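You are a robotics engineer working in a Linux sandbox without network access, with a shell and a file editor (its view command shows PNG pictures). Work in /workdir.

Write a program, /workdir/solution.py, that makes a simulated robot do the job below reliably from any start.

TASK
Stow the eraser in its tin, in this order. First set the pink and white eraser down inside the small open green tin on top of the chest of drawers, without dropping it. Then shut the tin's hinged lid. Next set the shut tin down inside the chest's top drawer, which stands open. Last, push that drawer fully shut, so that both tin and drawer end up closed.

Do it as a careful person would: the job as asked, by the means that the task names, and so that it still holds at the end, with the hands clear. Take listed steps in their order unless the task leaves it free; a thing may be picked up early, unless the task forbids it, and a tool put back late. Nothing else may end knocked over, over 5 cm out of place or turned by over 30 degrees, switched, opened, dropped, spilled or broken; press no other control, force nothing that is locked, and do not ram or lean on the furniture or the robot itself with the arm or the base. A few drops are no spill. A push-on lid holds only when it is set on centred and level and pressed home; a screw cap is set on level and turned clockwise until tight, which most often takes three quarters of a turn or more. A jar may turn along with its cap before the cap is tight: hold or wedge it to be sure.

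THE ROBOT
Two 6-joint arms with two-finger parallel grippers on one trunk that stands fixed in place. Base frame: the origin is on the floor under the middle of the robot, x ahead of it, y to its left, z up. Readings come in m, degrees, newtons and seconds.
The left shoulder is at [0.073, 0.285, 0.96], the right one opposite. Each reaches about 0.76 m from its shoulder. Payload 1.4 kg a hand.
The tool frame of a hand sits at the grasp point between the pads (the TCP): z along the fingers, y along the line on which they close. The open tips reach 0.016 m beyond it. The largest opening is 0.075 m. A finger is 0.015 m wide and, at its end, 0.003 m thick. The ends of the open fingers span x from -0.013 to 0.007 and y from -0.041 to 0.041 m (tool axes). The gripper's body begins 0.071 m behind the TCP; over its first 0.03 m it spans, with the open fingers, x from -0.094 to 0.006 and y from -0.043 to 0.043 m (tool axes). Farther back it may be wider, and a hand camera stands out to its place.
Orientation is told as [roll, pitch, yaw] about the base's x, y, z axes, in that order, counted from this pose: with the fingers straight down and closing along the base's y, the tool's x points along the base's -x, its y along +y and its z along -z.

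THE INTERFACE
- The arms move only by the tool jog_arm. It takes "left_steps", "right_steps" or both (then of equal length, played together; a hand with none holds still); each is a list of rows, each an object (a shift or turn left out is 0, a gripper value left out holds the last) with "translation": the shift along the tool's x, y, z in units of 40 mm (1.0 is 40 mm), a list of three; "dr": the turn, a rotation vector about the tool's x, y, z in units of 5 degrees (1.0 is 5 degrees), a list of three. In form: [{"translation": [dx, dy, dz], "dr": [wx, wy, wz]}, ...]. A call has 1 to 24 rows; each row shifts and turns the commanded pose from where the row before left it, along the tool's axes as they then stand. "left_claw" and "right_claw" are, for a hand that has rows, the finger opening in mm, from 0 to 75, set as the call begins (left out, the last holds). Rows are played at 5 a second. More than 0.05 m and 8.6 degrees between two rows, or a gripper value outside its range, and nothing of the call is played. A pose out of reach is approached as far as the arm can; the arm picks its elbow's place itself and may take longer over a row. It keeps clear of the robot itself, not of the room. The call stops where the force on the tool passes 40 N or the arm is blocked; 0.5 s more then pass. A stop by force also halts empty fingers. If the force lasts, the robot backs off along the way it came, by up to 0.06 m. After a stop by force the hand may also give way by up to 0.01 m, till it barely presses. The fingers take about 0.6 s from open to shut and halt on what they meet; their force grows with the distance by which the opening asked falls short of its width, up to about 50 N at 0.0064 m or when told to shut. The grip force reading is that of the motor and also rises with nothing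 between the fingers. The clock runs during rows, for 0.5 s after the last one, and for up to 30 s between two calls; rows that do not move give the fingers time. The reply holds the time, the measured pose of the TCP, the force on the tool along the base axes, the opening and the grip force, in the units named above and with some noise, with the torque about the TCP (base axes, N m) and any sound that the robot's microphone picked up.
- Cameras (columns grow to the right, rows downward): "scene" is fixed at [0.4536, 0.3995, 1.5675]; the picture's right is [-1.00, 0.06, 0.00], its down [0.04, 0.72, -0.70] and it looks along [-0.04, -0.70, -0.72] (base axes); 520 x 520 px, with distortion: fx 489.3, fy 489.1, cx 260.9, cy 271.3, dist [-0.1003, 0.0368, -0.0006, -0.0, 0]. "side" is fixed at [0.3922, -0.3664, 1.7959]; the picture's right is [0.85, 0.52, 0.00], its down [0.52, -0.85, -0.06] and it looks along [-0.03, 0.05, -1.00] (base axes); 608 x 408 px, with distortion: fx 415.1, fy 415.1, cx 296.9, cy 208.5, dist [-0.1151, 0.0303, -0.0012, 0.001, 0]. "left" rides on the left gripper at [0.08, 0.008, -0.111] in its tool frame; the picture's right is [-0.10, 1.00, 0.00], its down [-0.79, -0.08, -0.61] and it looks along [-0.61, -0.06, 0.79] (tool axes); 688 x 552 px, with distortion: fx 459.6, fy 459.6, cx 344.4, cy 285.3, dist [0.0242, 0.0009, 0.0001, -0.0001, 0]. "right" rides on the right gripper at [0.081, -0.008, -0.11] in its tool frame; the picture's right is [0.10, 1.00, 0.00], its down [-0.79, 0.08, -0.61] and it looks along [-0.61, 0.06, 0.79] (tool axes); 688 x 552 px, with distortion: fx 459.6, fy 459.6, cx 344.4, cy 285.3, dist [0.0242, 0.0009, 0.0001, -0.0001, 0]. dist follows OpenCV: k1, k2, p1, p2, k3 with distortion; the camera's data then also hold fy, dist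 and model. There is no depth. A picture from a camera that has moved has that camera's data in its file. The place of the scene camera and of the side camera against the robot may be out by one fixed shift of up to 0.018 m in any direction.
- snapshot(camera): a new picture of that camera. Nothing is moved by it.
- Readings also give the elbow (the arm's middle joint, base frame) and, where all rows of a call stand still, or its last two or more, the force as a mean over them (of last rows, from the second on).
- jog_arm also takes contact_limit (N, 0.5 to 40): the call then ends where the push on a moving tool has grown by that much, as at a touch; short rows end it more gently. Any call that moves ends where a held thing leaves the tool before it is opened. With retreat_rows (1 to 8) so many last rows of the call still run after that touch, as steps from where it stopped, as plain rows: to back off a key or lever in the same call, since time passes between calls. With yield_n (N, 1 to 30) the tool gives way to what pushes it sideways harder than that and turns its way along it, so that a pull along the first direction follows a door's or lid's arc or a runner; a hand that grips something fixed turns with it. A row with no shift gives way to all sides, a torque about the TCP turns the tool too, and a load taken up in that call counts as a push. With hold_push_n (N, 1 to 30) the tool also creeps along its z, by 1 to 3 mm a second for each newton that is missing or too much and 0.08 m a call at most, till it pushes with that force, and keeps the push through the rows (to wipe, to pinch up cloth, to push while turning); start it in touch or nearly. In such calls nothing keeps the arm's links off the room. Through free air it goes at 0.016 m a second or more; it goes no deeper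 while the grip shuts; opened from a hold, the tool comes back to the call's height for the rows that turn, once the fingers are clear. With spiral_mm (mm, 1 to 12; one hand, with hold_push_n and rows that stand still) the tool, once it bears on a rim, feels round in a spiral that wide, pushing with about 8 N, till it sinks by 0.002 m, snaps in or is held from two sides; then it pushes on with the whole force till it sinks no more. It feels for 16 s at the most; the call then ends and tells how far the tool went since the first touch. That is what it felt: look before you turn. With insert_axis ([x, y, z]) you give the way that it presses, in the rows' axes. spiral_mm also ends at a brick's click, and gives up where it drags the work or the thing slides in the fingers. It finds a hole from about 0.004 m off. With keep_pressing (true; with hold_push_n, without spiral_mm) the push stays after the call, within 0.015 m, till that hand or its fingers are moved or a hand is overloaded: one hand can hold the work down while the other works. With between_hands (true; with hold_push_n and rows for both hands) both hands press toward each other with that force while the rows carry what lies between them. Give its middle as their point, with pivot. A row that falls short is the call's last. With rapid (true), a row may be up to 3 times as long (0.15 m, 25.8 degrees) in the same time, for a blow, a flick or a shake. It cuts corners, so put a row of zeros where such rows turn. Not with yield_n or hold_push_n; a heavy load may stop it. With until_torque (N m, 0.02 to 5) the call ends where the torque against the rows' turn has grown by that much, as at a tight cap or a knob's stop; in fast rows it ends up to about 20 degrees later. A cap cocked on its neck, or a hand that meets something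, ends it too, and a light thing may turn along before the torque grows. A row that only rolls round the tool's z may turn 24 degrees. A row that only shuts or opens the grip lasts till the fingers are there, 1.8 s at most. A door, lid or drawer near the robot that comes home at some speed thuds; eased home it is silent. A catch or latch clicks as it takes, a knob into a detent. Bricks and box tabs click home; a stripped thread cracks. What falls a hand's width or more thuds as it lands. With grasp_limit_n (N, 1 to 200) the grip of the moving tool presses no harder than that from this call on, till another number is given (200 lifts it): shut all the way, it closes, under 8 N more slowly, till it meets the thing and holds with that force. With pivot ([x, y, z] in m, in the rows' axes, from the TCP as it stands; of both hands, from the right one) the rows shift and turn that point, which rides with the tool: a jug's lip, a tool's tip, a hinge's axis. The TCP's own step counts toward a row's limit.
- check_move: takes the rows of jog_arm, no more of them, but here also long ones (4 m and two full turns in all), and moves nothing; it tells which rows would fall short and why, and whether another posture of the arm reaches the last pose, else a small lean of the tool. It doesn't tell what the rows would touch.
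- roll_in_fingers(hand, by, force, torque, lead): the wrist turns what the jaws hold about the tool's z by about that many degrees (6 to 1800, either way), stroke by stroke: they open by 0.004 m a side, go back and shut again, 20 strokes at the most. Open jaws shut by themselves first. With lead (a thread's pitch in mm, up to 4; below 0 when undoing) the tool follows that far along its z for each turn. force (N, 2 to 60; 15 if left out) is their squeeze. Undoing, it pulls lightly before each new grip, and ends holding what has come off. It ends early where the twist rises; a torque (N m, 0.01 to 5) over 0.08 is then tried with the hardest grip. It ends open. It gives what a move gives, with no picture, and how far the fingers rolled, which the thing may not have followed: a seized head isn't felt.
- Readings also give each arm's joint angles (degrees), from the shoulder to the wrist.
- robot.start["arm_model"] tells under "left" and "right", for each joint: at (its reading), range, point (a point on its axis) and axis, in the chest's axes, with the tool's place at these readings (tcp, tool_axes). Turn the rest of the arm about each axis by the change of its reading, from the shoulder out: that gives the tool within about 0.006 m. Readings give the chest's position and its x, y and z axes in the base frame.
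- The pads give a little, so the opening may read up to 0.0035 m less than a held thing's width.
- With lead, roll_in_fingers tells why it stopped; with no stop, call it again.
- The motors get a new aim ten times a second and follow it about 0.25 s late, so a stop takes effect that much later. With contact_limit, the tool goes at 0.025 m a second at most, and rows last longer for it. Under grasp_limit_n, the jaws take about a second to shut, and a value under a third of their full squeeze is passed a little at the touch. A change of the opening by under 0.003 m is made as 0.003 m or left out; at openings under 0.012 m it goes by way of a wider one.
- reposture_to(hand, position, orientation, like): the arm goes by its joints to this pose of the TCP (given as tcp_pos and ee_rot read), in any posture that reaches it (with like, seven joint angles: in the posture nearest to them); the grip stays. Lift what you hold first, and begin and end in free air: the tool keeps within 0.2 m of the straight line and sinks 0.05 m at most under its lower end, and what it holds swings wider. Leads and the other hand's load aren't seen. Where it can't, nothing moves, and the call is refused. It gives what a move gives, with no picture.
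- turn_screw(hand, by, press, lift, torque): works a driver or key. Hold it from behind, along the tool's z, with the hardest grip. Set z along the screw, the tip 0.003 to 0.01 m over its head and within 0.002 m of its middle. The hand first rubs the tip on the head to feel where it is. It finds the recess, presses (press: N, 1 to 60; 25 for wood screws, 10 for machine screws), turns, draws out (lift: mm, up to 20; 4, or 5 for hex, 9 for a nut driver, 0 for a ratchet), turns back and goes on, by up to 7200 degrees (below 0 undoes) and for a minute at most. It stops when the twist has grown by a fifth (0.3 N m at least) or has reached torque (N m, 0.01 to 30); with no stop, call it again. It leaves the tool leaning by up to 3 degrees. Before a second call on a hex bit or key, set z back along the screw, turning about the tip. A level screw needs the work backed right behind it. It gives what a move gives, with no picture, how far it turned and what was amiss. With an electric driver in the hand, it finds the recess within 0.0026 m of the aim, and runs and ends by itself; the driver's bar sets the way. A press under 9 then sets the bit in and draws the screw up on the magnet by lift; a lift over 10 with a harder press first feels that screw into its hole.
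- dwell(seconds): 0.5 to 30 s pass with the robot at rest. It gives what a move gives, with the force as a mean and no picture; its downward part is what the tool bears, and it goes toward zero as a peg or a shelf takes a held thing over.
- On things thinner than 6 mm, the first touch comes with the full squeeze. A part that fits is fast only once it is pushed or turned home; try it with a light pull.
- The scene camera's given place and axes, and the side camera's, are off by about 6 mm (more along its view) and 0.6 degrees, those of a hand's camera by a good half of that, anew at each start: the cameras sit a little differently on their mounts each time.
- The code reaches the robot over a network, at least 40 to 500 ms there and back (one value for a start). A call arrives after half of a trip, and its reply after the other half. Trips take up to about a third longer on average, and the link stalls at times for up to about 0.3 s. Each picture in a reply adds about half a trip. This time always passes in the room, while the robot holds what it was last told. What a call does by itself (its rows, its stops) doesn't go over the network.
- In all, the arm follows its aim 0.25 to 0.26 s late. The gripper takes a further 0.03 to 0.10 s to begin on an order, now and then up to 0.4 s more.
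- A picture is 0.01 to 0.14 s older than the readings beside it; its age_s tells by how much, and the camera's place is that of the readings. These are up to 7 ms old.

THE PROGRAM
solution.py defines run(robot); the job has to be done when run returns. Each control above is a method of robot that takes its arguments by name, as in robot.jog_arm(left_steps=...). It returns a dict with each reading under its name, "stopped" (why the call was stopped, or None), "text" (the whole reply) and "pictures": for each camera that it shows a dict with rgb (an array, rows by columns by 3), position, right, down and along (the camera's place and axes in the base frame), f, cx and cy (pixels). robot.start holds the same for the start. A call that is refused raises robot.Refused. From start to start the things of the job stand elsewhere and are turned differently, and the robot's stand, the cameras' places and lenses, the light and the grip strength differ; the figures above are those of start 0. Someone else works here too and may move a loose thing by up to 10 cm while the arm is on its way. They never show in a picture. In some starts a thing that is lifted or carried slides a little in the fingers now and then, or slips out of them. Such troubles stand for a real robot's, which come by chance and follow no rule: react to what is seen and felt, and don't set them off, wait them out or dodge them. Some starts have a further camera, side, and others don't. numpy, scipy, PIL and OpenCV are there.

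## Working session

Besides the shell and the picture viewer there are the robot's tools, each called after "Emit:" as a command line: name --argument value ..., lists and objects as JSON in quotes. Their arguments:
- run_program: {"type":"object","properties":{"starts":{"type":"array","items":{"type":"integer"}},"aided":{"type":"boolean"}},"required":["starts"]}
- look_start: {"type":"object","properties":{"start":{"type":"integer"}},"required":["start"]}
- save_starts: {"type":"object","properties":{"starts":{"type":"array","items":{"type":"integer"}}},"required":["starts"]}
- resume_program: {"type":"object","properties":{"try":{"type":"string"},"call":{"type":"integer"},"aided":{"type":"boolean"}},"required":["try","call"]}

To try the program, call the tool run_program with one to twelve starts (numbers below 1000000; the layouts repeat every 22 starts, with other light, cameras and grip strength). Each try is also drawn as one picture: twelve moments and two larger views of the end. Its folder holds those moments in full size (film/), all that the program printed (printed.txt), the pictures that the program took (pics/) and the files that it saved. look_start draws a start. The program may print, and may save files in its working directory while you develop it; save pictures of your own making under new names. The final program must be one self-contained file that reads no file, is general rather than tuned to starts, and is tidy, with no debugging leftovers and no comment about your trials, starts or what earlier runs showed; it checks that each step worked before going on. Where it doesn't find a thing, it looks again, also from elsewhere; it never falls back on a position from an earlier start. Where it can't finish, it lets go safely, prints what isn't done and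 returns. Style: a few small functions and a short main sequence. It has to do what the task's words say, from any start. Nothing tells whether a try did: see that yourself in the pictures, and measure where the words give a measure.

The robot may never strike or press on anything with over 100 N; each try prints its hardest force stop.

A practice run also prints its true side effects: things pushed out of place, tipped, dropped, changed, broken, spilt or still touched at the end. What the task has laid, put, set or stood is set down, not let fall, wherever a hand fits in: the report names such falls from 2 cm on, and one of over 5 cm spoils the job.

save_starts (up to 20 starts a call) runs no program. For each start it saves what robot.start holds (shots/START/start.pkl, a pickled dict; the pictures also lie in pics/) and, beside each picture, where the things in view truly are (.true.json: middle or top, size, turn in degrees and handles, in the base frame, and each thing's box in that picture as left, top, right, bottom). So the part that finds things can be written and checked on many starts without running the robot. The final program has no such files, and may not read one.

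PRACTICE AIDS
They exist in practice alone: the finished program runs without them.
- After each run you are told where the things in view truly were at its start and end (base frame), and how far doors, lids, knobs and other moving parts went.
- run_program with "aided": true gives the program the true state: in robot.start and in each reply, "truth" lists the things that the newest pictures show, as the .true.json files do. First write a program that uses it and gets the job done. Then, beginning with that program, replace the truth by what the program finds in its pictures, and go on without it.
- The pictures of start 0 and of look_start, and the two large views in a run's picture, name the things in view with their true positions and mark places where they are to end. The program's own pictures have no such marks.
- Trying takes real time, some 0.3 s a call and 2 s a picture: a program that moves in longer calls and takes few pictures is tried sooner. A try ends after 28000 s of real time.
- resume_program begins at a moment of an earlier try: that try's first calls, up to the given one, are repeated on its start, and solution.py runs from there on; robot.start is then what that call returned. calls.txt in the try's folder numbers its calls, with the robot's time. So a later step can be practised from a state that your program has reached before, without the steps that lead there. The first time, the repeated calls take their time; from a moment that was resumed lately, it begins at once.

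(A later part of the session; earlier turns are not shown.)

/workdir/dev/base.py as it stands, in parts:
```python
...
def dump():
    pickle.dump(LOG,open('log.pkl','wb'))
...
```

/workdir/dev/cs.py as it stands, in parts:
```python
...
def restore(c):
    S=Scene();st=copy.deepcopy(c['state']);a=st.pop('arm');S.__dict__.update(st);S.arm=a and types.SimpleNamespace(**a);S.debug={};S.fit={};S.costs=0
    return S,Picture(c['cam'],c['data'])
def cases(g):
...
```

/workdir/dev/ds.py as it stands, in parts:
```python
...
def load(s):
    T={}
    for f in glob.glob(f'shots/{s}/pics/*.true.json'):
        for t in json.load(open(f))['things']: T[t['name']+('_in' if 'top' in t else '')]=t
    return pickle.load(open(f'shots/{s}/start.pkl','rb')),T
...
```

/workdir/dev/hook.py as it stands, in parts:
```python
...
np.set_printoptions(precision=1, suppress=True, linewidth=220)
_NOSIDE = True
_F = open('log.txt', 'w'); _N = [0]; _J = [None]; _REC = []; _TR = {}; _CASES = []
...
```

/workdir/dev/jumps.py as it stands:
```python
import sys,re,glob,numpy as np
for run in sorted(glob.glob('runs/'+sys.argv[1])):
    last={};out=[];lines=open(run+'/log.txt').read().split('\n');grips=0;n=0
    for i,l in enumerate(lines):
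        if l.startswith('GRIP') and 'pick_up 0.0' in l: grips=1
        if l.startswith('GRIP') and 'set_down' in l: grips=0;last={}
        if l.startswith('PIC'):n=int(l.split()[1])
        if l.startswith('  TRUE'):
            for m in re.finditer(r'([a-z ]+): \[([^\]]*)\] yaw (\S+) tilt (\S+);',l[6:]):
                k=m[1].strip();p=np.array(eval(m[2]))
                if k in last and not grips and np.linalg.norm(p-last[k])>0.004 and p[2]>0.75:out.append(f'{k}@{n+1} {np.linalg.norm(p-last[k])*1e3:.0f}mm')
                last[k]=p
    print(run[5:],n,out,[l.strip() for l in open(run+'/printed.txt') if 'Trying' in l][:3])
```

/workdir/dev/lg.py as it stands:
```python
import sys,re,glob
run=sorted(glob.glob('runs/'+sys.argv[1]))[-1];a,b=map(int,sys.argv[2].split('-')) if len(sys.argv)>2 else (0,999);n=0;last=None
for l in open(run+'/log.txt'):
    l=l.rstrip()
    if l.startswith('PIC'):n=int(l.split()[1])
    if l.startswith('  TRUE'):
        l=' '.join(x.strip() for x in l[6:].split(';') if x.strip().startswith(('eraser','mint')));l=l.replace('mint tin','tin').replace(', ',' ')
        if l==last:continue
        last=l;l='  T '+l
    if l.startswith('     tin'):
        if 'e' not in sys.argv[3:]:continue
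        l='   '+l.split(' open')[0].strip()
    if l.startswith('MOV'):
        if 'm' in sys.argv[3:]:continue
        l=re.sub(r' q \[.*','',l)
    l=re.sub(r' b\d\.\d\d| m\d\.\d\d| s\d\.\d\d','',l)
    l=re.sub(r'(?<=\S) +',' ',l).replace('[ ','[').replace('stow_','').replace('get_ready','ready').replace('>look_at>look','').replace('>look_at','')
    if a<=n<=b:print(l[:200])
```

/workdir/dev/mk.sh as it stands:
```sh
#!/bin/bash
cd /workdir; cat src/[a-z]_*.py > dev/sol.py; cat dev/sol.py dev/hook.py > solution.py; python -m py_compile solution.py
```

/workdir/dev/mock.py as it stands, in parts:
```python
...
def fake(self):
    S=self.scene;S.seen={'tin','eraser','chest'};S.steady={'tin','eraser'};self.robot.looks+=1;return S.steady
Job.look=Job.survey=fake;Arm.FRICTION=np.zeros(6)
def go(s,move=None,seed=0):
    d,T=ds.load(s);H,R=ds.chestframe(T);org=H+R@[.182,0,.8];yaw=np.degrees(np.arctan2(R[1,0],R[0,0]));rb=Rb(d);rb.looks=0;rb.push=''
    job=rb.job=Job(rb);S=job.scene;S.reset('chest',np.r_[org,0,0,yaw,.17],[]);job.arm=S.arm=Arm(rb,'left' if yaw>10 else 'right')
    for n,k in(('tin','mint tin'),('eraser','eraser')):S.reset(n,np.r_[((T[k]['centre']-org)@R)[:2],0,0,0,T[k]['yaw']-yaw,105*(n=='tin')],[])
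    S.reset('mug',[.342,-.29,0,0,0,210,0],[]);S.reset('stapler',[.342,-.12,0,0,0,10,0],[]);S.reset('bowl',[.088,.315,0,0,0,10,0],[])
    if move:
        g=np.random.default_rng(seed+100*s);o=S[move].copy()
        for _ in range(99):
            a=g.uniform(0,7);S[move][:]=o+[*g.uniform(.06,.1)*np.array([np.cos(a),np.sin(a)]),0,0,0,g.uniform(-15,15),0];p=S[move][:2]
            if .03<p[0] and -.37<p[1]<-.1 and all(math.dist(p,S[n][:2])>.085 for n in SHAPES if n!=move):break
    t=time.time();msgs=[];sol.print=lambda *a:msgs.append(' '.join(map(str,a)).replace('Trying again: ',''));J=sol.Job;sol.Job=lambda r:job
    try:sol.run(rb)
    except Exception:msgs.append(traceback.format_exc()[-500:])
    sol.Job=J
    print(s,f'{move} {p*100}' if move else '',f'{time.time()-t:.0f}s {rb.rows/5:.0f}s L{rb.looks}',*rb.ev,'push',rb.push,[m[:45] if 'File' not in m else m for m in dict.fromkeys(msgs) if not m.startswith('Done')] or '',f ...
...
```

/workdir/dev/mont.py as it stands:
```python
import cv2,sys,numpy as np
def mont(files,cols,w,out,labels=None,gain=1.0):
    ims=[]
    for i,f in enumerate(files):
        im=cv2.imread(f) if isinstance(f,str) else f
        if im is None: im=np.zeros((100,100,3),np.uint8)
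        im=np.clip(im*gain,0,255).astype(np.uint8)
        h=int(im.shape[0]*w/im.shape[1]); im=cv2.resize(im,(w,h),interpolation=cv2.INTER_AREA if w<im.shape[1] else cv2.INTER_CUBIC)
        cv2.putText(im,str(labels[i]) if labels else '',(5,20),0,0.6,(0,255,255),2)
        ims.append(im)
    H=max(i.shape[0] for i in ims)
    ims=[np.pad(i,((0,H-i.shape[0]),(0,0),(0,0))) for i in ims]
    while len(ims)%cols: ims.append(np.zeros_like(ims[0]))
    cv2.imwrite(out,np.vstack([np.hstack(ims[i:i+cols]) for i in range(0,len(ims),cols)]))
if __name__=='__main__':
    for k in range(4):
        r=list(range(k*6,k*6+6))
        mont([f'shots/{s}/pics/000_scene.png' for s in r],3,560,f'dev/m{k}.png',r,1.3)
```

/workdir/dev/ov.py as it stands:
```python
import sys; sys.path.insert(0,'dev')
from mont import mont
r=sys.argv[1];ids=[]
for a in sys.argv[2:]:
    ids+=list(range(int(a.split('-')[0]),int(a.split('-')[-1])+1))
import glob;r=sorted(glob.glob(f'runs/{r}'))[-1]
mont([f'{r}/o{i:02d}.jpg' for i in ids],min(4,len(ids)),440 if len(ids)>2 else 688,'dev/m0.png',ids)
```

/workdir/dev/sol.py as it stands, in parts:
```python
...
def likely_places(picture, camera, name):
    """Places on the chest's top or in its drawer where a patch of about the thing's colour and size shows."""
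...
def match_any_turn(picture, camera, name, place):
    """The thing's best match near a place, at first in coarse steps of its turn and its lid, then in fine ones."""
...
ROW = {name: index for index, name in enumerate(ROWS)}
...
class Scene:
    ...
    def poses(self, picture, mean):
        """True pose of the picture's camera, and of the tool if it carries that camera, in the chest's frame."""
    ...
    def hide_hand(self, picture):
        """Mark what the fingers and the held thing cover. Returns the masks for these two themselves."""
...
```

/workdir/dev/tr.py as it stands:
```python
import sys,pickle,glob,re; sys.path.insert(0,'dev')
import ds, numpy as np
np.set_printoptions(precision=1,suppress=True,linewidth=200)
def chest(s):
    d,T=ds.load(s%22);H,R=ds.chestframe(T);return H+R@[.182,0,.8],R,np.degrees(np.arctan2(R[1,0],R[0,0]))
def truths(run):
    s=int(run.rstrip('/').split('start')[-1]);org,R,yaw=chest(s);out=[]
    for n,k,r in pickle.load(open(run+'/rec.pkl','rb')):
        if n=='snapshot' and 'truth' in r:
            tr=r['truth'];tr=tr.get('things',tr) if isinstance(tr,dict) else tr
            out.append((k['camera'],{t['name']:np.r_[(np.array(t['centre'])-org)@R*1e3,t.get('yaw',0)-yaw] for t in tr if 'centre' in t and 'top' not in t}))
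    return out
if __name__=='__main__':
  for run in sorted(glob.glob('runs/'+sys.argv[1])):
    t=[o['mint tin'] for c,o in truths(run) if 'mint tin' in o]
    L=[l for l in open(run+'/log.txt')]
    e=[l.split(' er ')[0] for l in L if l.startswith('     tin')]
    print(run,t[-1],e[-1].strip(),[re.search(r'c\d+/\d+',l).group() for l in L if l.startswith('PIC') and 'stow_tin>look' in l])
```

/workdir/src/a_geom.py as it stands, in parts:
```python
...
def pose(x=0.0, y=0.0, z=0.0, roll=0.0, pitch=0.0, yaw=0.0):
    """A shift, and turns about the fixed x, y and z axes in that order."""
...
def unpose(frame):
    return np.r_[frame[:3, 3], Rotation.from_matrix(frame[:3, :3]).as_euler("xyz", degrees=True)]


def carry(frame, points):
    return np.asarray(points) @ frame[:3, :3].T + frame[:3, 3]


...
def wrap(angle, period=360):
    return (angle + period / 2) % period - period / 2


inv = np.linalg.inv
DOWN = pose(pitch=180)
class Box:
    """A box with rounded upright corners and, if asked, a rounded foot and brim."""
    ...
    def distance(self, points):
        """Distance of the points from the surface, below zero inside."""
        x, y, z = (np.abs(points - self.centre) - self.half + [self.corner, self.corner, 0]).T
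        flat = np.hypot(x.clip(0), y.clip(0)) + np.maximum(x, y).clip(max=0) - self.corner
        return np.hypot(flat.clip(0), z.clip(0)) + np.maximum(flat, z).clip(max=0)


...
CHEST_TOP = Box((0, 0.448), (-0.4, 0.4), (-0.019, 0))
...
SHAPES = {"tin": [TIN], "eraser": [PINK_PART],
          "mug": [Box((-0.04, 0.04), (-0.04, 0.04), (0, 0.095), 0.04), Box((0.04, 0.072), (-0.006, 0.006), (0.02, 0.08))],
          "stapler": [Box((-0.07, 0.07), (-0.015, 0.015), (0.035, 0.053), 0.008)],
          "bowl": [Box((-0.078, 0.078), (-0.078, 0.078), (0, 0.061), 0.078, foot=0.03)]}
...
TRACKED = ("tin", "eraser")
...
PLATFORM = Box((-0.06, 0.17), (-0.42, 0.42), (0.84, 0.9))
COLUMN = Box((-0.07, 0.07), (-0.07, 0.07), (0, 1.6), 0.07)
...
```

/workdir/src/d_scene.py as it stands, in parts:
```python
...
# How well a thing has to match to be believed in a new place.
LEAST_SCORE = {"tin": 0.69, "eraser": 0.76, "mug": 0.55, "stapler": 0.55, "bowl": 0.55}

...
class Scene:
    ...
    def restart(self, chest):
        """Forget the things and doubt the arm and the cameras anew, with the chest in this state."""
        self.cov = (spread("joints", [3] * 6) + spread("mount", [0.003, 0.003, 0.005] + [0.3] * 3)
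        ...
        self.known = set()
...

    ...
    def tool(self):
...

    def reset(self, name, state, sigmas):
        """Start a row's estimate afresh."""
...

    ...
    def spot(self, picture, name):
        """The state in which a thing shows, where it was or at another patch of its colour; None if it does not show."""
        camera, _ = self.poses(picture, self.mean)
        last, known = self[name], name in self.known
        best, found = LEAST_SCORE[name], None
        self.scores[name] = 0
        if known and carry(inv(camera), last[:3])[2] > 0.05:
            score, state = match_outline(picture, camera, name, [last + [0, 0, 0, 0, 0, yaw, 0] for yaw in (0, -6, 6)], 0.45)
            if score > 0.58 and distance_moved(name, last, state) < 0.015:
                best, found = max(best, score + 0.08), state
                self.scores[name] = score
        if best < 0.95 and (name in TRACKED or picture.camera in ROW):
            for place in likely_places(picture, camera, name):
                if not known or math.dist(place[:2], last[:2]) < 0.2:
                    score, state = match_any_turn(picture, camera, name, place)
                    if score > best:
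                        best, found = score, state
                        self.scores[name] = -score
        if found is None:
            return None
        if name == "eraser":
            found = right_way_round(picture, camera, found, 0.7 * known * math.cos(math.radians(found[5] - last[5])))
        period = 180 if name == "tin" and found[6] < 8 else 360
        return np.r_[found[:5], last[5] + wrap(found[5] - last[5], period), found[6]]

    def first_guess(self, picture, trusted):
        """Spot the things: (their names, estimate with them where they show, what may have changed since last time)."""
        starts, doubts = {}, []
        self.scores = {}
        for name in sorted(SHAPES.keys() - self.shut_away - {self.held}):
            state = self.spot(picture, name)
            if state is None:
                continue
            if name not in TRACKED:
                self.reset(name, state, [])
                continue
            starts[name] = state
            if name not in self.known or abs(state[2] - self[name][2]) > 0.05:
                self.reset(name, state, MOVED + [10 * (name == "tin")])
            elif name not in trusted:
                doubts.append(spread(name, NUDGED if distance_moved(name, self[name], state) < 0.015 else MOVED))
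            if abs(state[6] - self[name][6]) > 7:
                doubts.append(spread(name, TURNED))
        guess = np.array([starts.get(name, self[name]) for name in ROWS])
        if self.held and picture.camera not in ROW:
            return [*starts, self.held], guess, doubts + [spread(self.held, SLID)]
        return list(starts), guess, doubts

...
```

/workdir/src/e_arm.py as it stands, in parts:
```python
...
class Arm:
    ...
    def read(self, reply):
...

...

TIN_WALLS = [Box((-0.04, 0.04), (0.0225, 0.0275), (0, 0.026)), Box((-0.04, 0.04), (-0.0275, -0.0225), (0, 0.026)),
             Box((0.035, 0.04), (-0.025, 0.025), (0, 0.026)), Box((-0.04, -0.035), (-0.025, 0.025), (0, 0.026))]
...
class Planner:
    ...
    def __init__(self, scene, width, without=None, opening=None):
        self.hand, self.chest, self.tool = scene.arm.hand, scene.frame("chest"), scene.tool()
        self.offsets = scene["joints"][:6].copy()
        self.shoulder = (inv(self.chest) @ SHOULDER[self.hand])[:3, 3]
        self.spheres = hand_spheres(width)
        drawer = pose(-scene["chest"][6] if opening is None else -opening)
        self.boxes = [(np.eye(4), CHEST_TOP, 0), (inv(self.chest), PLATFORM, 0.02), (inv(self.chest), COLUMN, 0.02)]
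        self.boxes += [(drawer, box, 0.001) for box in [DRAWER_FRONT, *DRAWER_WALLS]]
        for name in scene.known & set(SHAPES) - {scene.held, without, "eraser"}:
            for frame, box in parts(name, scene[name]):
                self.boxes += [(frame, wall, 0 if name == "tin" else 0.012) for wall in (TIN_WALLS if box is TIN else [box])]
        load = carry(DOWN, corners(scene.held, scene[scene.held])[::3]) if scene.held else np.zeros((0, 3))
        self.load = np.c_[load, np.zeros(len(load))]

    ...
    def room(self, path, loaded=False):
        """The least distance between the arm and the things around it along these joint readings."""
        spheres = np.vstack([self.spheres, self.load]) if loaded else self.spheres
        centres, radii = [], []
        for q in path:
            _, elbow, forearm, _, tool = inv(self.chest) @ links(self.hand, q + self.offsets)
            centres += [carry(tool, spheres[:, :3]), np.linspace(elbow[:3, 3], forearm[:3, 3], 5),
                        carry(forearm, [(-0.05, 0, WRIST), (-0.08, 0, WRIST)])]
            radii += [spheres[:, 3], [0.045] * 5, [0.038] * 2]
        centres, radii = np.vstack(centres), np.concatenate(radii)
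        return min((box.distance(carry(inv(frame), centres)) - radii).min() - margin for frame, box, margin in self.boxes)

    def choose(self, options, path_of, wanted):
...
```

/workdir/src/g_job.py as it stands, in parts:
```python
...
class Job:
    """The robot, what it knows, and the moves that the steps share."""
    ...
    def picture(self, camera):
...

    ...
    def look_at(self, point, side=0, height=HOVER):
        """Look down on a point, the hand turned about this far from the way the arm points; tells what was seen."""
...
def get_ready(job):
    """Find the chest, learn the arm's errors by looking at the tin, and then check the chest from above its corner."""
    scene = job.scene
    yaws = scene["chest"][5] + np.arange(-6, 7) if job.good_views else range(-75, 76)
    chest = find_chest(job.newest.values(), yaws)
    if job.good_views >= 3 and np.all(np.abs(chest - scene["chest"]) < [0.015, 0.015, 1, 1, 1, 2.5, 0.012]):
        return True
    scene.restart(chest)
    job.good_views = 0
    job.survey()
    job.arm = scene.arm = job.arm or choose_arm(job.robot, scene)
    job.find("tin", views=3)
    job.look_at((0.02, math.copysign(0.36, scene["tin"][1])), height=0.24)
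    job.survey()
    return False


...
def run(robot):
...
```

```bash
cd /workdir; export OMP_NUM_THREADS=1 OPENBLAS_NUM_THREADS=1; for r in runs/018_*; do echo $r $(grep CHEST $r/log.txt | tail -n +2| sed 's/.*diff//' ); done; python dev/jumps.py '018*'; python dev/lg.py 018_start82 18-28 e | cut -c1-150 | grep -v "^   tin" | head -40
```

```text
runs/018_start128 [80.8 98.3 0.0|0.0 0.0 1.0|-15.4] 1.4s [-2.2 1.1 0.0|0.0 0.0 0.0|-4.7] 1.3s
runs/018_start141 [-0.9 -0.0 0.0|0.0 0.0 0.0|-1.7] 0.7s
runs/018_start147 [0.6 -0.0 0.0|0.0 0.0 0.0|-0.7] 0.8s
runs/018_start46 [-47.9 -48.3 0.0|0.0 0.0 0.0|3.4] 0.8s [-4.0 1.7 0.0|0.0 0.0 0.0|-5.8] 1.7s
runs/018_start82 [-81.3 -77.2 0.0|0.0 0.0 0.0|0.3] 1.7s [-3.6 -3.2 0.0|0.0 0.0 0.0|-0.5] 1.1s
runs/018_start87 [276.3 -272.8 0.0|0.0 0.0 -1.0|3.3] 0.7s [-339.6 339.4 0.0|0.0 0.0 0.0|-5.5] 0.6s [-1.9 -0.0 0.0|0.0 0.0 0.0|-0.1] 0.6s
runs/018_start91 [-41.6 -38.8 0.0|0.0 0.0 0.0|-1.0] 0.9s [-4.2 -0.8 0.0|0.0 0.0 0.0|-1.2] 1.0s
018_start128 33 [] []
018_start141 25 ['eraser@10 62mm', 'eraser@11 37mm'] []
018_start147 31 [] []
018_start46 32 ['eraser@18 57mm'] []
018_start82 39 [] ['Trying again: the fingers missed the eraser']
018_start87 49 [] ['Trying again: the arm finds no way to grip the eraser', 'Trying again: the arm finds no way to grip the eraser', 'Trying again: the arm finds no way to grip the eraser']
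018_start91 44 [] []
PIC 18 right ready 0.5s seen ct steady ct 11 t101/103 c61/67 e0.00 t-0.85
PIC 19 scene ready>survey 0.6s seen ct steady ct 1 t34/35 c79/90 e0.00 t0.73
CHEST ['scene', 'right'] [445.0 -235.0 800.0|0.0 0.0 -45.1|170.0] diff [-3.6 -3.2 0.0|0.0 0.0 0.0|-0.5] 1.1s
GRIP eraser 46.0 w 46.0
MOV eraser>find t69 ok at [208.7 -264.6 128.2] [-0.1 -6. 7.3] err [-1. 0.3 -1.7] F [-6.4 -1.9 -2.2] w 46.0
PIC 20 right eraser>find 0.4s seen ce steady ce 2 e75/75 c26/26 e0.93 t0.00
MOV eraser>pick_up t73 ok at [213.9 -265.2 84.6] [-0. 1. 10.1] err [-3.6 -0.7 -5. ] F [-10.7 -2. -2.8] w 46.0
PIC 21 right eraser>pick_up>look 0.4s seen ce steady ce 2 e84/86 c15/15 e0.93 t0.00
MOV eraser>pick_up t76 ok at [214.9 -264.6 48. ] [0.3 1.3 10.3] err [-2.7 0.1 -6.7] F [-1.3 -0.7 -1. ] w 46.0
PIC 22 right eraser>pick_up>look 0.2s seen e steady e 2 e89/90 e0.95 t0.00
MOV eraser>pick_up t80 ok at [221. -265. 41.6] [-0.4 -1.1 10.1] err [3.4 -0.1 14.6] F [3.5 0.9 3.7] w 46.0
MOV eraser>pick_up t82 ok at [225.2 -265. 37.5] [-0.7 -2.5 10. ] err [7.7 -0. 18.9] F [4.3 0.9 10.3] w 45.8
GRIP eraser>pick_up 0.0 w 0.0
GRIP eraser>pick_up 46.0 w 45.8
MOV rise t90 ok at [231.7 -258.9 48.9] [0. -3.8 10.2] err [-2.9 2. -11.5] F [-0.6 0.4 -0.7] w 45.8
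PIC 23 scene survey 0.3s seen ct steady ct 2 t32/35 c80/90 e0.00 t0.80
MOV eraser>find t93 ok at [209.2 -267.7 122.2] [0.2 -5. 7.8] err [-0.6 -2.2 -8.1] F [-1.3 0.5 -1.2] w 45.8
PIC 24 right eraser>find 0.3s seen ce steady ce 4 e76/76 c26/26 e0.93 t0.00
MOV eraser>pick_up t96 ok at [215.6 -264.3 89.3] [0. 0.1 10. ] err [-1.9 0.7 -0.1] F [-12.9 -3.2 -2.8] w 45.8
PIC 25 right eraser>pick_up>look 0.4s seen ce steady ce 2 e84/84 c19/19 e0.95 t0.00
MOV eraser>pick_up t100 ok at [217.6 -265.2 52.5] [0. 0.4 10.1] err [0. -0.2 -2. ] F [4.7 0.9 1.7] w 45.8
PIC 26 right eraser>pick_up>look 0.3s seen e steady e 2 e88/90 e0.93 t0.00
MOV eraser>pick_up t103 ok at [217.5 -265.3 26.1] [-0. 0.2 10.2] err [-0. -0.3 -1.4] F [2.5 -0.1 1.3] w 45.8
MOV eraser>pick_up t104 ok at [218.8 -264.8 21.6] [0. -0.2 10.3] err [1.3 0.3 2.3] F [2.2 -0.1 1.4] w 45.8
GRIP eraser>pick_up 0.0 w 22.0
MOV eraser>pick_up t110 ok at [214.7 -264.8 40.9] [-0. 0.1 10.1] err [-2.7 0.2 -3.5] F [-0.8 0.5 -2.5] w 22.0
  T eraser: [0.437 -0.568 0.827] yaw -35.0 tilt 0 tin lid: 105.0 tin: [0.451 -0.431 0.813] yaw 64.0 tilt 0
PIC 27 right eraser>pick_up>look 0.6s seen e steady e 1 e29/30 t0.00
MOV eraser>set_down t115 ok at [133.9 -151.8 90.2] [-4.5 -0.3 -70.8] err [-0.7 -1.1 -2.9] F [4.9 1.3 -0.7] w 22.0
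  T eraser: [0.452 -0.435 0.877] yaw -116.0 tilt 5 tin lid: 105.0 tin: [0.451 -0.431 0.813] yaw 64.0 tilt 0
PIC 28 right eraser>set_down>look 0.5s seen cet steady cet 13 e30/30 t134/159 c38/38 t0.91
MOV eraser>set_down t117 ok at [135.6 -149.9 66.5] [-3.3 0.1 -70.7] err [1.4 0.8 3.7] F [0.6 -0.9 1.8] w 22.0
  T eraser: [0.454 -0.434 0.854] yaw -116.0 tilt 4 tin lid: 105.0 tin: [0.451 -0.431 0.813] yaw 64.0 tilt 0
```

```bash
cd /workdir; export OMP_NUM_THREADS=1 OPENBLAS_NUM_THREADS=1; python - <<'E'
import sys; sys.path.insert(0,'dev')
from cs import *
last=None
for c in cases('018_start82'):
    if c['n']>27:break
    k='mug' in c['state']['known'];m=c['after'][ROW['mug']]
    print(c['n'],c['cam'][:2],k,m[[0,1,5]]*[1e3,1e3,1],c['T'].get('mug',np.zeros(6))[[0,1,5]]*[1e3,1e3,1],end=' | ' if c['n']%3 else '\n')
E
python dev/ov.py 018_start82 1 11 18 22
```

```text
1 sc False [ 365.  -388.7  164. ] [0. 0. 0.] | 2 sc True [ 365.  -388.7  164. ] [ 342.3 -290.3  210. ] | 3 ri True [ 365.  -388.7  164. ] [ 342.3 -290.3  210. ]
4 sc True [ 365.  -388.7  164. ] [ 342.3 -290.3  210. ] | 5 ri True [ 365.  -388.7  164. ] [ 342.3 -290.3  210. ] | 6 ri True [ 365.  -388.7  164. ] [ 342.3 -290.3  210. ]
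7 ri True [ 365.  -388.7  164. ] [ 342.3 -290.3  210. ] | 8 sc True [ 365.  -388.7  164. ] [ 342.3 -290.3  210. ] | 9 sc False [ 365.  -388.7  164. ] [ 342.3 -290.3  210. ]
10 sc False [ 365.  -388.7  164. ] [ 342.3 -290.3  210. ] | 11 sc False [ 365.  -388.7  164. ] [ 342.3 -290.3  210. ] | 12 ri False [ 365.  -388.7  164. ] [ 342.3 -290.3  210. ]
13 sc False [ 365.  -388.7  164. ] [ 342.3 -290.3  210. ] | 14 ri False [ 365.  -388.7  164. ] [ 342.3 -290.3  210. ] | 15 sc False [ 365.  -388.7  164. ] [ 342.3 -290.3  210. ]
16 ri False [ 365.  -388.7  164. ] [ 342.3 -290.3  210. ] | 17 ri False [ 365.  -388.7  164. ] [ 342.3 -290.3  210. ] | 18 ri False [ 365.  -388.7  164. ] [ 342.3 -290.3  210. ]
19 sc False [ 365.  -388.7  164. ] [ 342.3 -290.3  210. ] | 20 ri False [ 365.  -388.7  164. ] [ 342.3 -290.3  210. ] | 21 ri False [ 365.  -388.7  164. ] [ 342.3 -290.3  210. ]
22 ri False [ 365.  -388.7  164. ] [ 342.3 -290.3  210. ] | 23 sc False [ 365.  -388.7  164. ] [ 354.3 -285.3  206. ] | 24 ri False [ 365.  -388.7  164. ] [ 354.3 -285.3  206. ]
25 ri False [ 365.  -388.7  164. ] [ 354.3 -285.3  206. ] | 26 ri False [ 365.  -388.7  164. ] [ 354.3 -285.3  206. ] | 27 ri False [ 365.  -388.7  164. ] [ 354.3 -286.7  207. ]
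```

View /workdir/dev/m0.png

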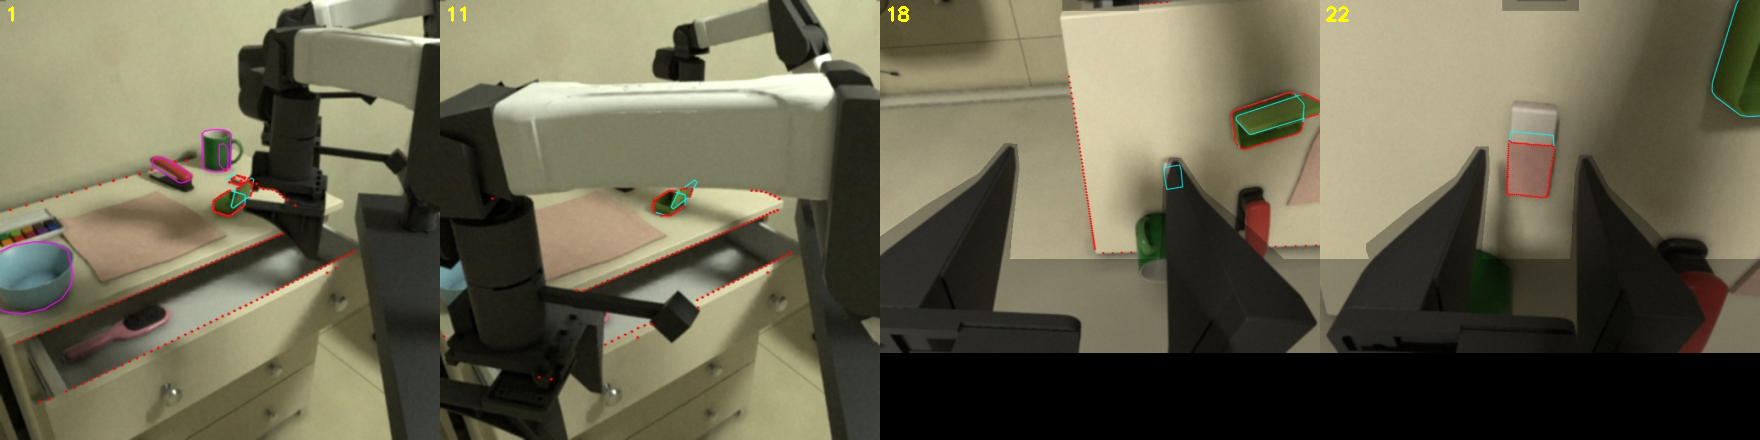

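```bash
cd /workdir; export OMP_NUM_THREADS=1 OPENBLAS_NUM_THREADS=1; cat > dev/t_mug.py <<'E'
import sys; sys.path.insert(0,'dev')
from cs import *
from multiprocessing import Pool
def one(run):
    o=[];cnt={}
    if run in('012_start147','012_start141','012_start132'):return o
    C=list(cases(run));
    if not C:return o
    for c in C[:40]:
        cam=c['cam'] if c['cam'] in ROW else 'hand';cnt[cam]=cnt.get(cam,0)+1
        if cam!='hand' and cnt[cam]>2:continue
        S,p=restore(c);S.mean=c['after']
        if np.abs(S['chest'][:2]-C[-1]['after'][ROW['chest'],:2]).max()>.02:continue
        if cam=='hand':S.hide_hand(p)
        camera,_=S.poses(p,S.mean)
        for n,t in(('mug',(.342,-.29,210)),('stapler',(.342,-.12,10))):
            f=[match_any_turn(p,camera,n,pl) for pl in likely_places(p,camera,n)]
            if f:
                sc,st=max(f,key=lambda a:a[0])
                if sc>.5:o.append((run,c['n'],cam,n,sc,math.dist(st[:2],t[:2])*1e3,abs(wrap(st[5]-t[2],360 if n=='mug' else 180))))
    return o
with Pool(2) as P:R=sum(P.map(one,[r[5:] for g in sys.argv[1:] for r in sorted(glob.glob('runs/'+g))]),[])
pickle.dump(R,open('/tmp/mug.pkl','wb'))
for n in('mug','stapler'):
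  for cam in('scene','side','hand'):
    for lo,hi in((.5,.6),(.6,.7),(.7,.8),(.8,1)):
        A=np.array([r[5:] for r in R if r[2]==cam and r[3]==n and lo<r[4]<=hi])
        if len(A):print(n,cam,lo,len(A),'mm',np.percentile(A[:,0],[50,90,100]),'deg',np.percentile(A[:,1],[50,90,100]))
E
time python dev/t_mug.py '011*' '012*' '018*'
```

```text
mug scene 0.6 3 mm [24.4 53.5 60.8] deg [ 82.  142.8 158. ]
mug scene 0.7 11 mm [15.7 22.5 66.7] deg [ 90. 158. 162.]
mug scene 0.8 11 mm [21.8 25.4 27.2] deg [ 62. 110. 162.]
mug side 0.5 4 mm [18.1 19.6 20. ] deg [ 6.   8.8 10. ]
mug side 0.6 9 mm [21.  59.9 60.9] deg [ 90. 102. 102.]
mug hand 0.5 2 mm [20.6 23.1 23.7] deg [144. 152. 154.]
mug hand 0.6 3 mm [20.7 22.6 23.1] deg [170.  173.2 174. ]
mug hand 0.7 4 mm [17.8 21.8 22.9] deg [140.  161.2 166. ]
mug hand 0.8 1 mm [29. 29. 29.] deg [42. 42. 42.]
stapler scene 0.5 2 mm [7.1 7.2 7.2] deg [14. 14. 14.]
stapler scene 0.6 2 mm [35.7 55.6 60.5] deg [10.  13.2 14. ]
stapler scene 0.7 20 mm [ 7.  11.7 63.1] deg [10. 10. 10.]
stapler scene 0.8 6 mm [19.8 42.8 43. ] deg [2. 6. 6.]
stapler side 0.7 2 mm [6.7 6.9 6.9] deg [2. 2. 2.]
stapler side 0.8 26 mm [ 5.1 12.3 60.5] deg [2. 6. 6.]
stapler hand 0.5 13 mm [15.6 46.2 78.9] deg [ 6.   9.2 10. ]
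stapler hand 0.6 15 mm [19.  60.  76.6] deg [ 6. 10. 14.]
stapler hand 0.7 7 mm [27.7 73.1 73.4] deg [2. 6. 6.]
stapler hand 0.8 8 mm [12.4 33.6 69.3] deg [2. 2. 2.]
real	0m37.592s
user	1m0.993s
sys	0m7.710s
```

```bash
cd /workdir; python - <<'E'
import pickle
R=pickle.load(open('/tmp/mug.pkl','rb'))
print([(r[0][2:3]+r[0][9:],r[1],r[2][:2],r[3][0],round(r[4],2),int(r[5])) for r in R if r[5]>32])
runs=sorted({r[0] for r in R});print(len(runs),'no mug from fixed:',[u for u in runs if not any(r[0]==u and r[3]=='mug' and r[2]!='hand' and r[4]>.55 for r in R)])
E
```

```text
[('1110', 1, 'sc', 'm', 0.77, 66), ('1110', 1, 'sc', 's', 0.72, 63), ('1110', 2, 'si', 'm', 0.64, 59), ('1110', 2, 'si', 's', 0.85, 59), ('1110', 3, 'sc', 'm', 0.63, 60), ('1110', 3, 'sc', 's', 0.65, 60), ('1110', 4, 'si', 'm', 0.66, 60), ('1110', 4, 'si', 's', 0.83, 60), ('1110', 5, 'ha', 's', 0.64, 68), ('1110', 8, 'ha', 's', 0.56, 78), ('1110', 11, 'ha', 's', 0.8, 69), ('1110', 20, 'ha', 's', 0.71, 73), ('1110', 21, 'ha', 's', 0.84, 69), ('1110', 22, 'ha', 's', 0.79, 72), ('1110', 23, 'ha', 's', 0.63, 76), ('2140', 1, 'sc', 's', 0.89, 43), ('2140', 3, 'sc', 's', 0.89, 42), ('846', 26, 'ha', 's', 0.5, 52), ('887', 39, 'ha', 's', 0.66, 47)]
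26 no mug from fixed: ['011_start114', '011_start119', '011_start127', '011_start129', '012_start140', '012_start149', '018_start128', '018_start147', '018_start46', '018_start82', '018_start87', '018_start91']
```

```bash
cd /workdir; export OMP_NUM_THREADS=1 OPENBLAS_NUM_THREADS=1; python - <<'E'
p='src/a_geom.py';s=open(p).read()
s=s.replace('''[Box((-0.04, 0.04), (-0.04, 0.04), (0, 0.095), 0.04), Box((0.04, 0.072), (-0.006, 0.006), (0.02, 0.08))],''','''[Box((-0.04, 0.04), (-0.04, 0.04), (0, 0.095), 0.04)],''')
open(p,'w').write(s)
p='src/e_arm.py';s=open(p).read()
s=s.replace('''TIN_WALLS = [''','''BEHIND_CHEST = Box((0.45, 1), (-1, 1), (-1, 1))
MUG_HANDLE_SWEEP = Box((-0.078, 0.078), (-0.078, 0.078), (0.015, 0.085), 0.078)
TIN_WALLS = [''')
s=s.replace('''        self.boxes = [(np.eye(4), CHEST_TOP, 0), (inv(self.chest), PLATFORM, 0.02), (inv(self.chest), COLUMN, 0.02)]
''','''        self.mug = scene.frame("mug") if "mug" in scene.known else pose(z=-1)
        self.boxes = [(pose(), CHEST_TOP, 0), (pose(), BEHIND_CHEST, 0.02)]
        self.boxes += [(inv(self.chest), box, 0.02) for box in (PLATFORM, COLUMN)]
''')
s=s.replace('''        return min((box.distance(carry(inv(frame), centres)) - radii).min() - margin for frame, box, margin in self.boxes)
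''','''        handle, *gaps = [(box.distance(carry(inv(frame), centres)) - radii).min() - margin
                         for frame, box, margin in [(self.mug, MUG_HANDLE_SWEEP, 0), *self.boxes]]
        # The mug's handle may point any way: where it might be is shunned, but not ruled out.
        return min(max(handle, handle / 40), *gaps)
''')
open(p,'w').write(s)
p='src/d_scene.py';s=open(p).read()
s=s.replace('''        if best < 0.95 and (name in TRACKED or picture.camera in ROW):''','''        if best < 0.95:''')
s=s.replace('''        for name in sorted(SHAPES.keys() - self.shut_away - {self.held}):
''','''        settled = self.known - set(TRACKED) if picture.camera in ROW else set()
        for name in sorted(SHAPES.keys() - self.shut_away - settled - {self.held}):
''')
s=s.replace('''"mug": 0.55, "stapler": 0.55, "bowl": 0.55}''','''"mug": 0.58, "stapler": 0.6, "bowl": 0.6}''')
open(p,'w').write(s)
p='src/g_job.py';s=open(p).read()
s=s.replace('''    job.look_at((0.02, math.copysign(0.36, scene["tin"][1])), height=0.24)
''','''    for x, y in ((0.33, 0.25), (0.02, 0.36)):
        job.look_at((x, math.copysign(y, scene["tin"][1])), height=0.24)
''')
s=s.replace('"""Find the chest, learn the arm\'s errors by looking at the tin, and then check the chest from above its corner."""','"""Find the chest, learn the arm\'s errors on the tin, see what stands behind it, and check the chest at its corner."""')
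open(p,'w').write(s)
p='dev/mock.py';s=open(p).read()
s=s.replace("job=rb.job=Job(rb);S=job.scene;S.reset('chest',np.r_[org,0,0,yaw,.17],[])","job=rb.job=Job(rb);S=job.scene;S.restart(np.r_[org,0,0,yaw,.17]);job.good_views=3;sol.find_chest=lambda *a:S['chest']")
s=s.replace("S.reset('mug',[.342,-.29,","S.reset('mug',[.356,-.282,").replace("S.steady={'tin','eraser'}","S.steady={'tin','eraser','chest'}")
s=s.replace("try:sol.run(rb)","try:\n        for pt in((.33,-.25),(.02,-.36)):job.look_at(pt,height=.24);rb.ev.append(f'v{unpose(S.tool()@DOWN)[[0,1,4]]*[100,100,1]}')\n        sol.run(rb)")
open(p,'w').write(s)
E
dev/mk.sh; (python dev/mock.py 'range(0,11)' > /tmp/a.txt &  python dev/mock.py 'range(11,21)' > /tmp/b.txt; wait); cat /tmp/a.txt /tmp/b.txt | tr -s ' ' | sed 's/\. / /g; s/\.\]/]/g; s/\[ /[/g; s/-0\b/0/g' | cut -c1-200
```

```text
0 9s 78s L17 v[22 -27 -24] v[-3 -36 -12] e[0 -15 -180] >[20 -19 0 -4 0] t[0 -5 0] >[-6 -10 -15 0 0] push [0 0 -6 -46 23 110] 
1 8s 81s L17 v[11 -26 -42] v[-6 -34 -18] e[0 -30 0] >[4 -21 0 -4 0] t[0 0 -180] >[-6 -10 -15 0 0] push [0 0 -6 -50 0 90] 
2 8s 75s L17 v[19 -26 -30] v[-3 -35 -12] e[0 -15 180] >[15 -21 0 -4 0] t[0 0 0] >[-6 -10 -15 0 0] push [0 0 -6 -46 23 110] 
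3 8s 79s L17 v[20 -29 -30] v[0 -37 -6] e[0 0 -180] >[8 -20 0 4 0] t[0 0 -180] >[-6 -10 -15 0 0] push [0 0 -6 -50 0 90] 
4 10s 82s L17 v[19 -28 -30] v[-3 -36 -12] e[0 -15 0] >[17 -11 0 4 0] t[0 -15 0] >[-6 -10 -15 0 0] push [0 0 -6 -50 0 90] 
5 10s 85s L17 v[22 -25 -24] v[0 -35 -6] e[0 0 0] >[3 -26 0 4 0] t[0 0 0] >[-6 -5 -15 0 0] push [0 6 -6 -46 23 110] 
6 12s 78s L17 v[16 -27 -36] v[-3 -36 -12] e[0 -5 0] >[14 -20 0 -4 0] t[0 -5 -180] >[-6 -10 -15 0 0] push [0 0 -6 -50 0 90] 
7 14s 77s L17 v[11 -26 -42] v[-6 -34 -18] e[0 -30 -180] >[3 -20 0 -4 0] t[0 0 0] >[-6 -10 -15 0 0] push [0 0 -6 -50 0 90] 
8 12s 85s L17 v[11 -26 -42] v[-6 -34 -18] e[0 -20 0] >[4 -11 0 -4 0] t[0 -5 -180] >[-6 -10 -15 0 0] push [0 0 -6 -50 0 90] 
9 15s 78s L17 v[22 -27 -24] v[-3 -36 -12] e[0 0 0] >[7 -14 0 4 0] t[0 0 180] >[-6 -10 -15 0 0] push [0 0 -6 -46 23 110] 
10 13s 76s L17 v[11 -26 -42] v[-6 -34 -18] e[0 -10 -180] >[6 -17 0 -4 0] t[0 -10 0] >[-6 -10 -15 0 0] push [0 0 -6 -50 0 90] 
11 8s 79s L17 v[19 -26 -30] v[-3 -35 -12] e[0 0 0] >[15 -12 0 -4 0] t[0 0 180] >[-6 -10 -15 0 0] push [0 0 -6 -46 23 110] 
12 6s 85s L17 v[16 -27 -36] v[-3 -36 -12] e[12 -5 179] >[11 -14 0 8 0] t[0 0 0] >[-6 -10 -15 0 0] push [0 0 -6 -50 0 90] 
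13 16s 92s L17 v[16 -25 -36] v[-3 -34 -12] e[0 -10 -180] >[16 -19 0 4 0] t[0 -5 180] >[-6 -10 -15 0 0] push [0 0 -6 -46 23 110] 
14 8s 6s L9 v[16 -5 -48] v[-6 -11 -48] push ['the arm finds no way to grip the eraser', 'Not done: set the eraser down in the tin, shu']
15 10s 86s L17 v[11 -26 -42] v[-6 -34 -18] e[0 -5 0] >[3 -15 0 -4 0] t[0 0 180] >[-6 -10 -15 0 0] push [0 0 -6 -50 0 90] 
16 10s 83s L17 v[22 -27 -24] v[-3 -36 -12] e[0 -25 0] >[14 -16 0 -4 0] t[0 0 0] >[-6 -10 -15 0 0] push [0 0 -6 -46 23 110] 
17 11s 75s L17 v[11 -26 -42] v[-6 -34 -18] e[0 -10 -180] >[6 -13 0 -4 0] t[0 -10 0] >[-6 -10 -15 0 0] push [0 0 -6 -50 0 90] 
18 21s 81s L17 v[19 -26 -30] v[-3 -35 -12] e[0 0 -180] >[7 -19 0 -4 0] t[0 0 0] >[-6 -10 -15 0 0] push [0 0 -6 -46 23 110] 
19 27s 80s L17 v[22 -27 -24] v[-3 -36 -12] e[0 10 -180] >[8 -18 0 -4 0] t[0 0 180] >[-6 -10 -15 0 0] push [0 0 -6 -46 23 110] 
20 25s 76s L17 v[16 -26 -36] v[-3 -35 -12] e[0 -5 0] >[11 -18 0 0 5] t[0 0 0] >[-6 -10 -15 0 0] push [0 0 -6 -50 0 90] 
```

```bash
cd /workdir; sed -i "s/^_NOSIDE = True/_NOSIDE = np.random.default_rng().random() < 0.4/" dev/hook.py; dev/mk.sh; echo ok
```

```text
ok
```

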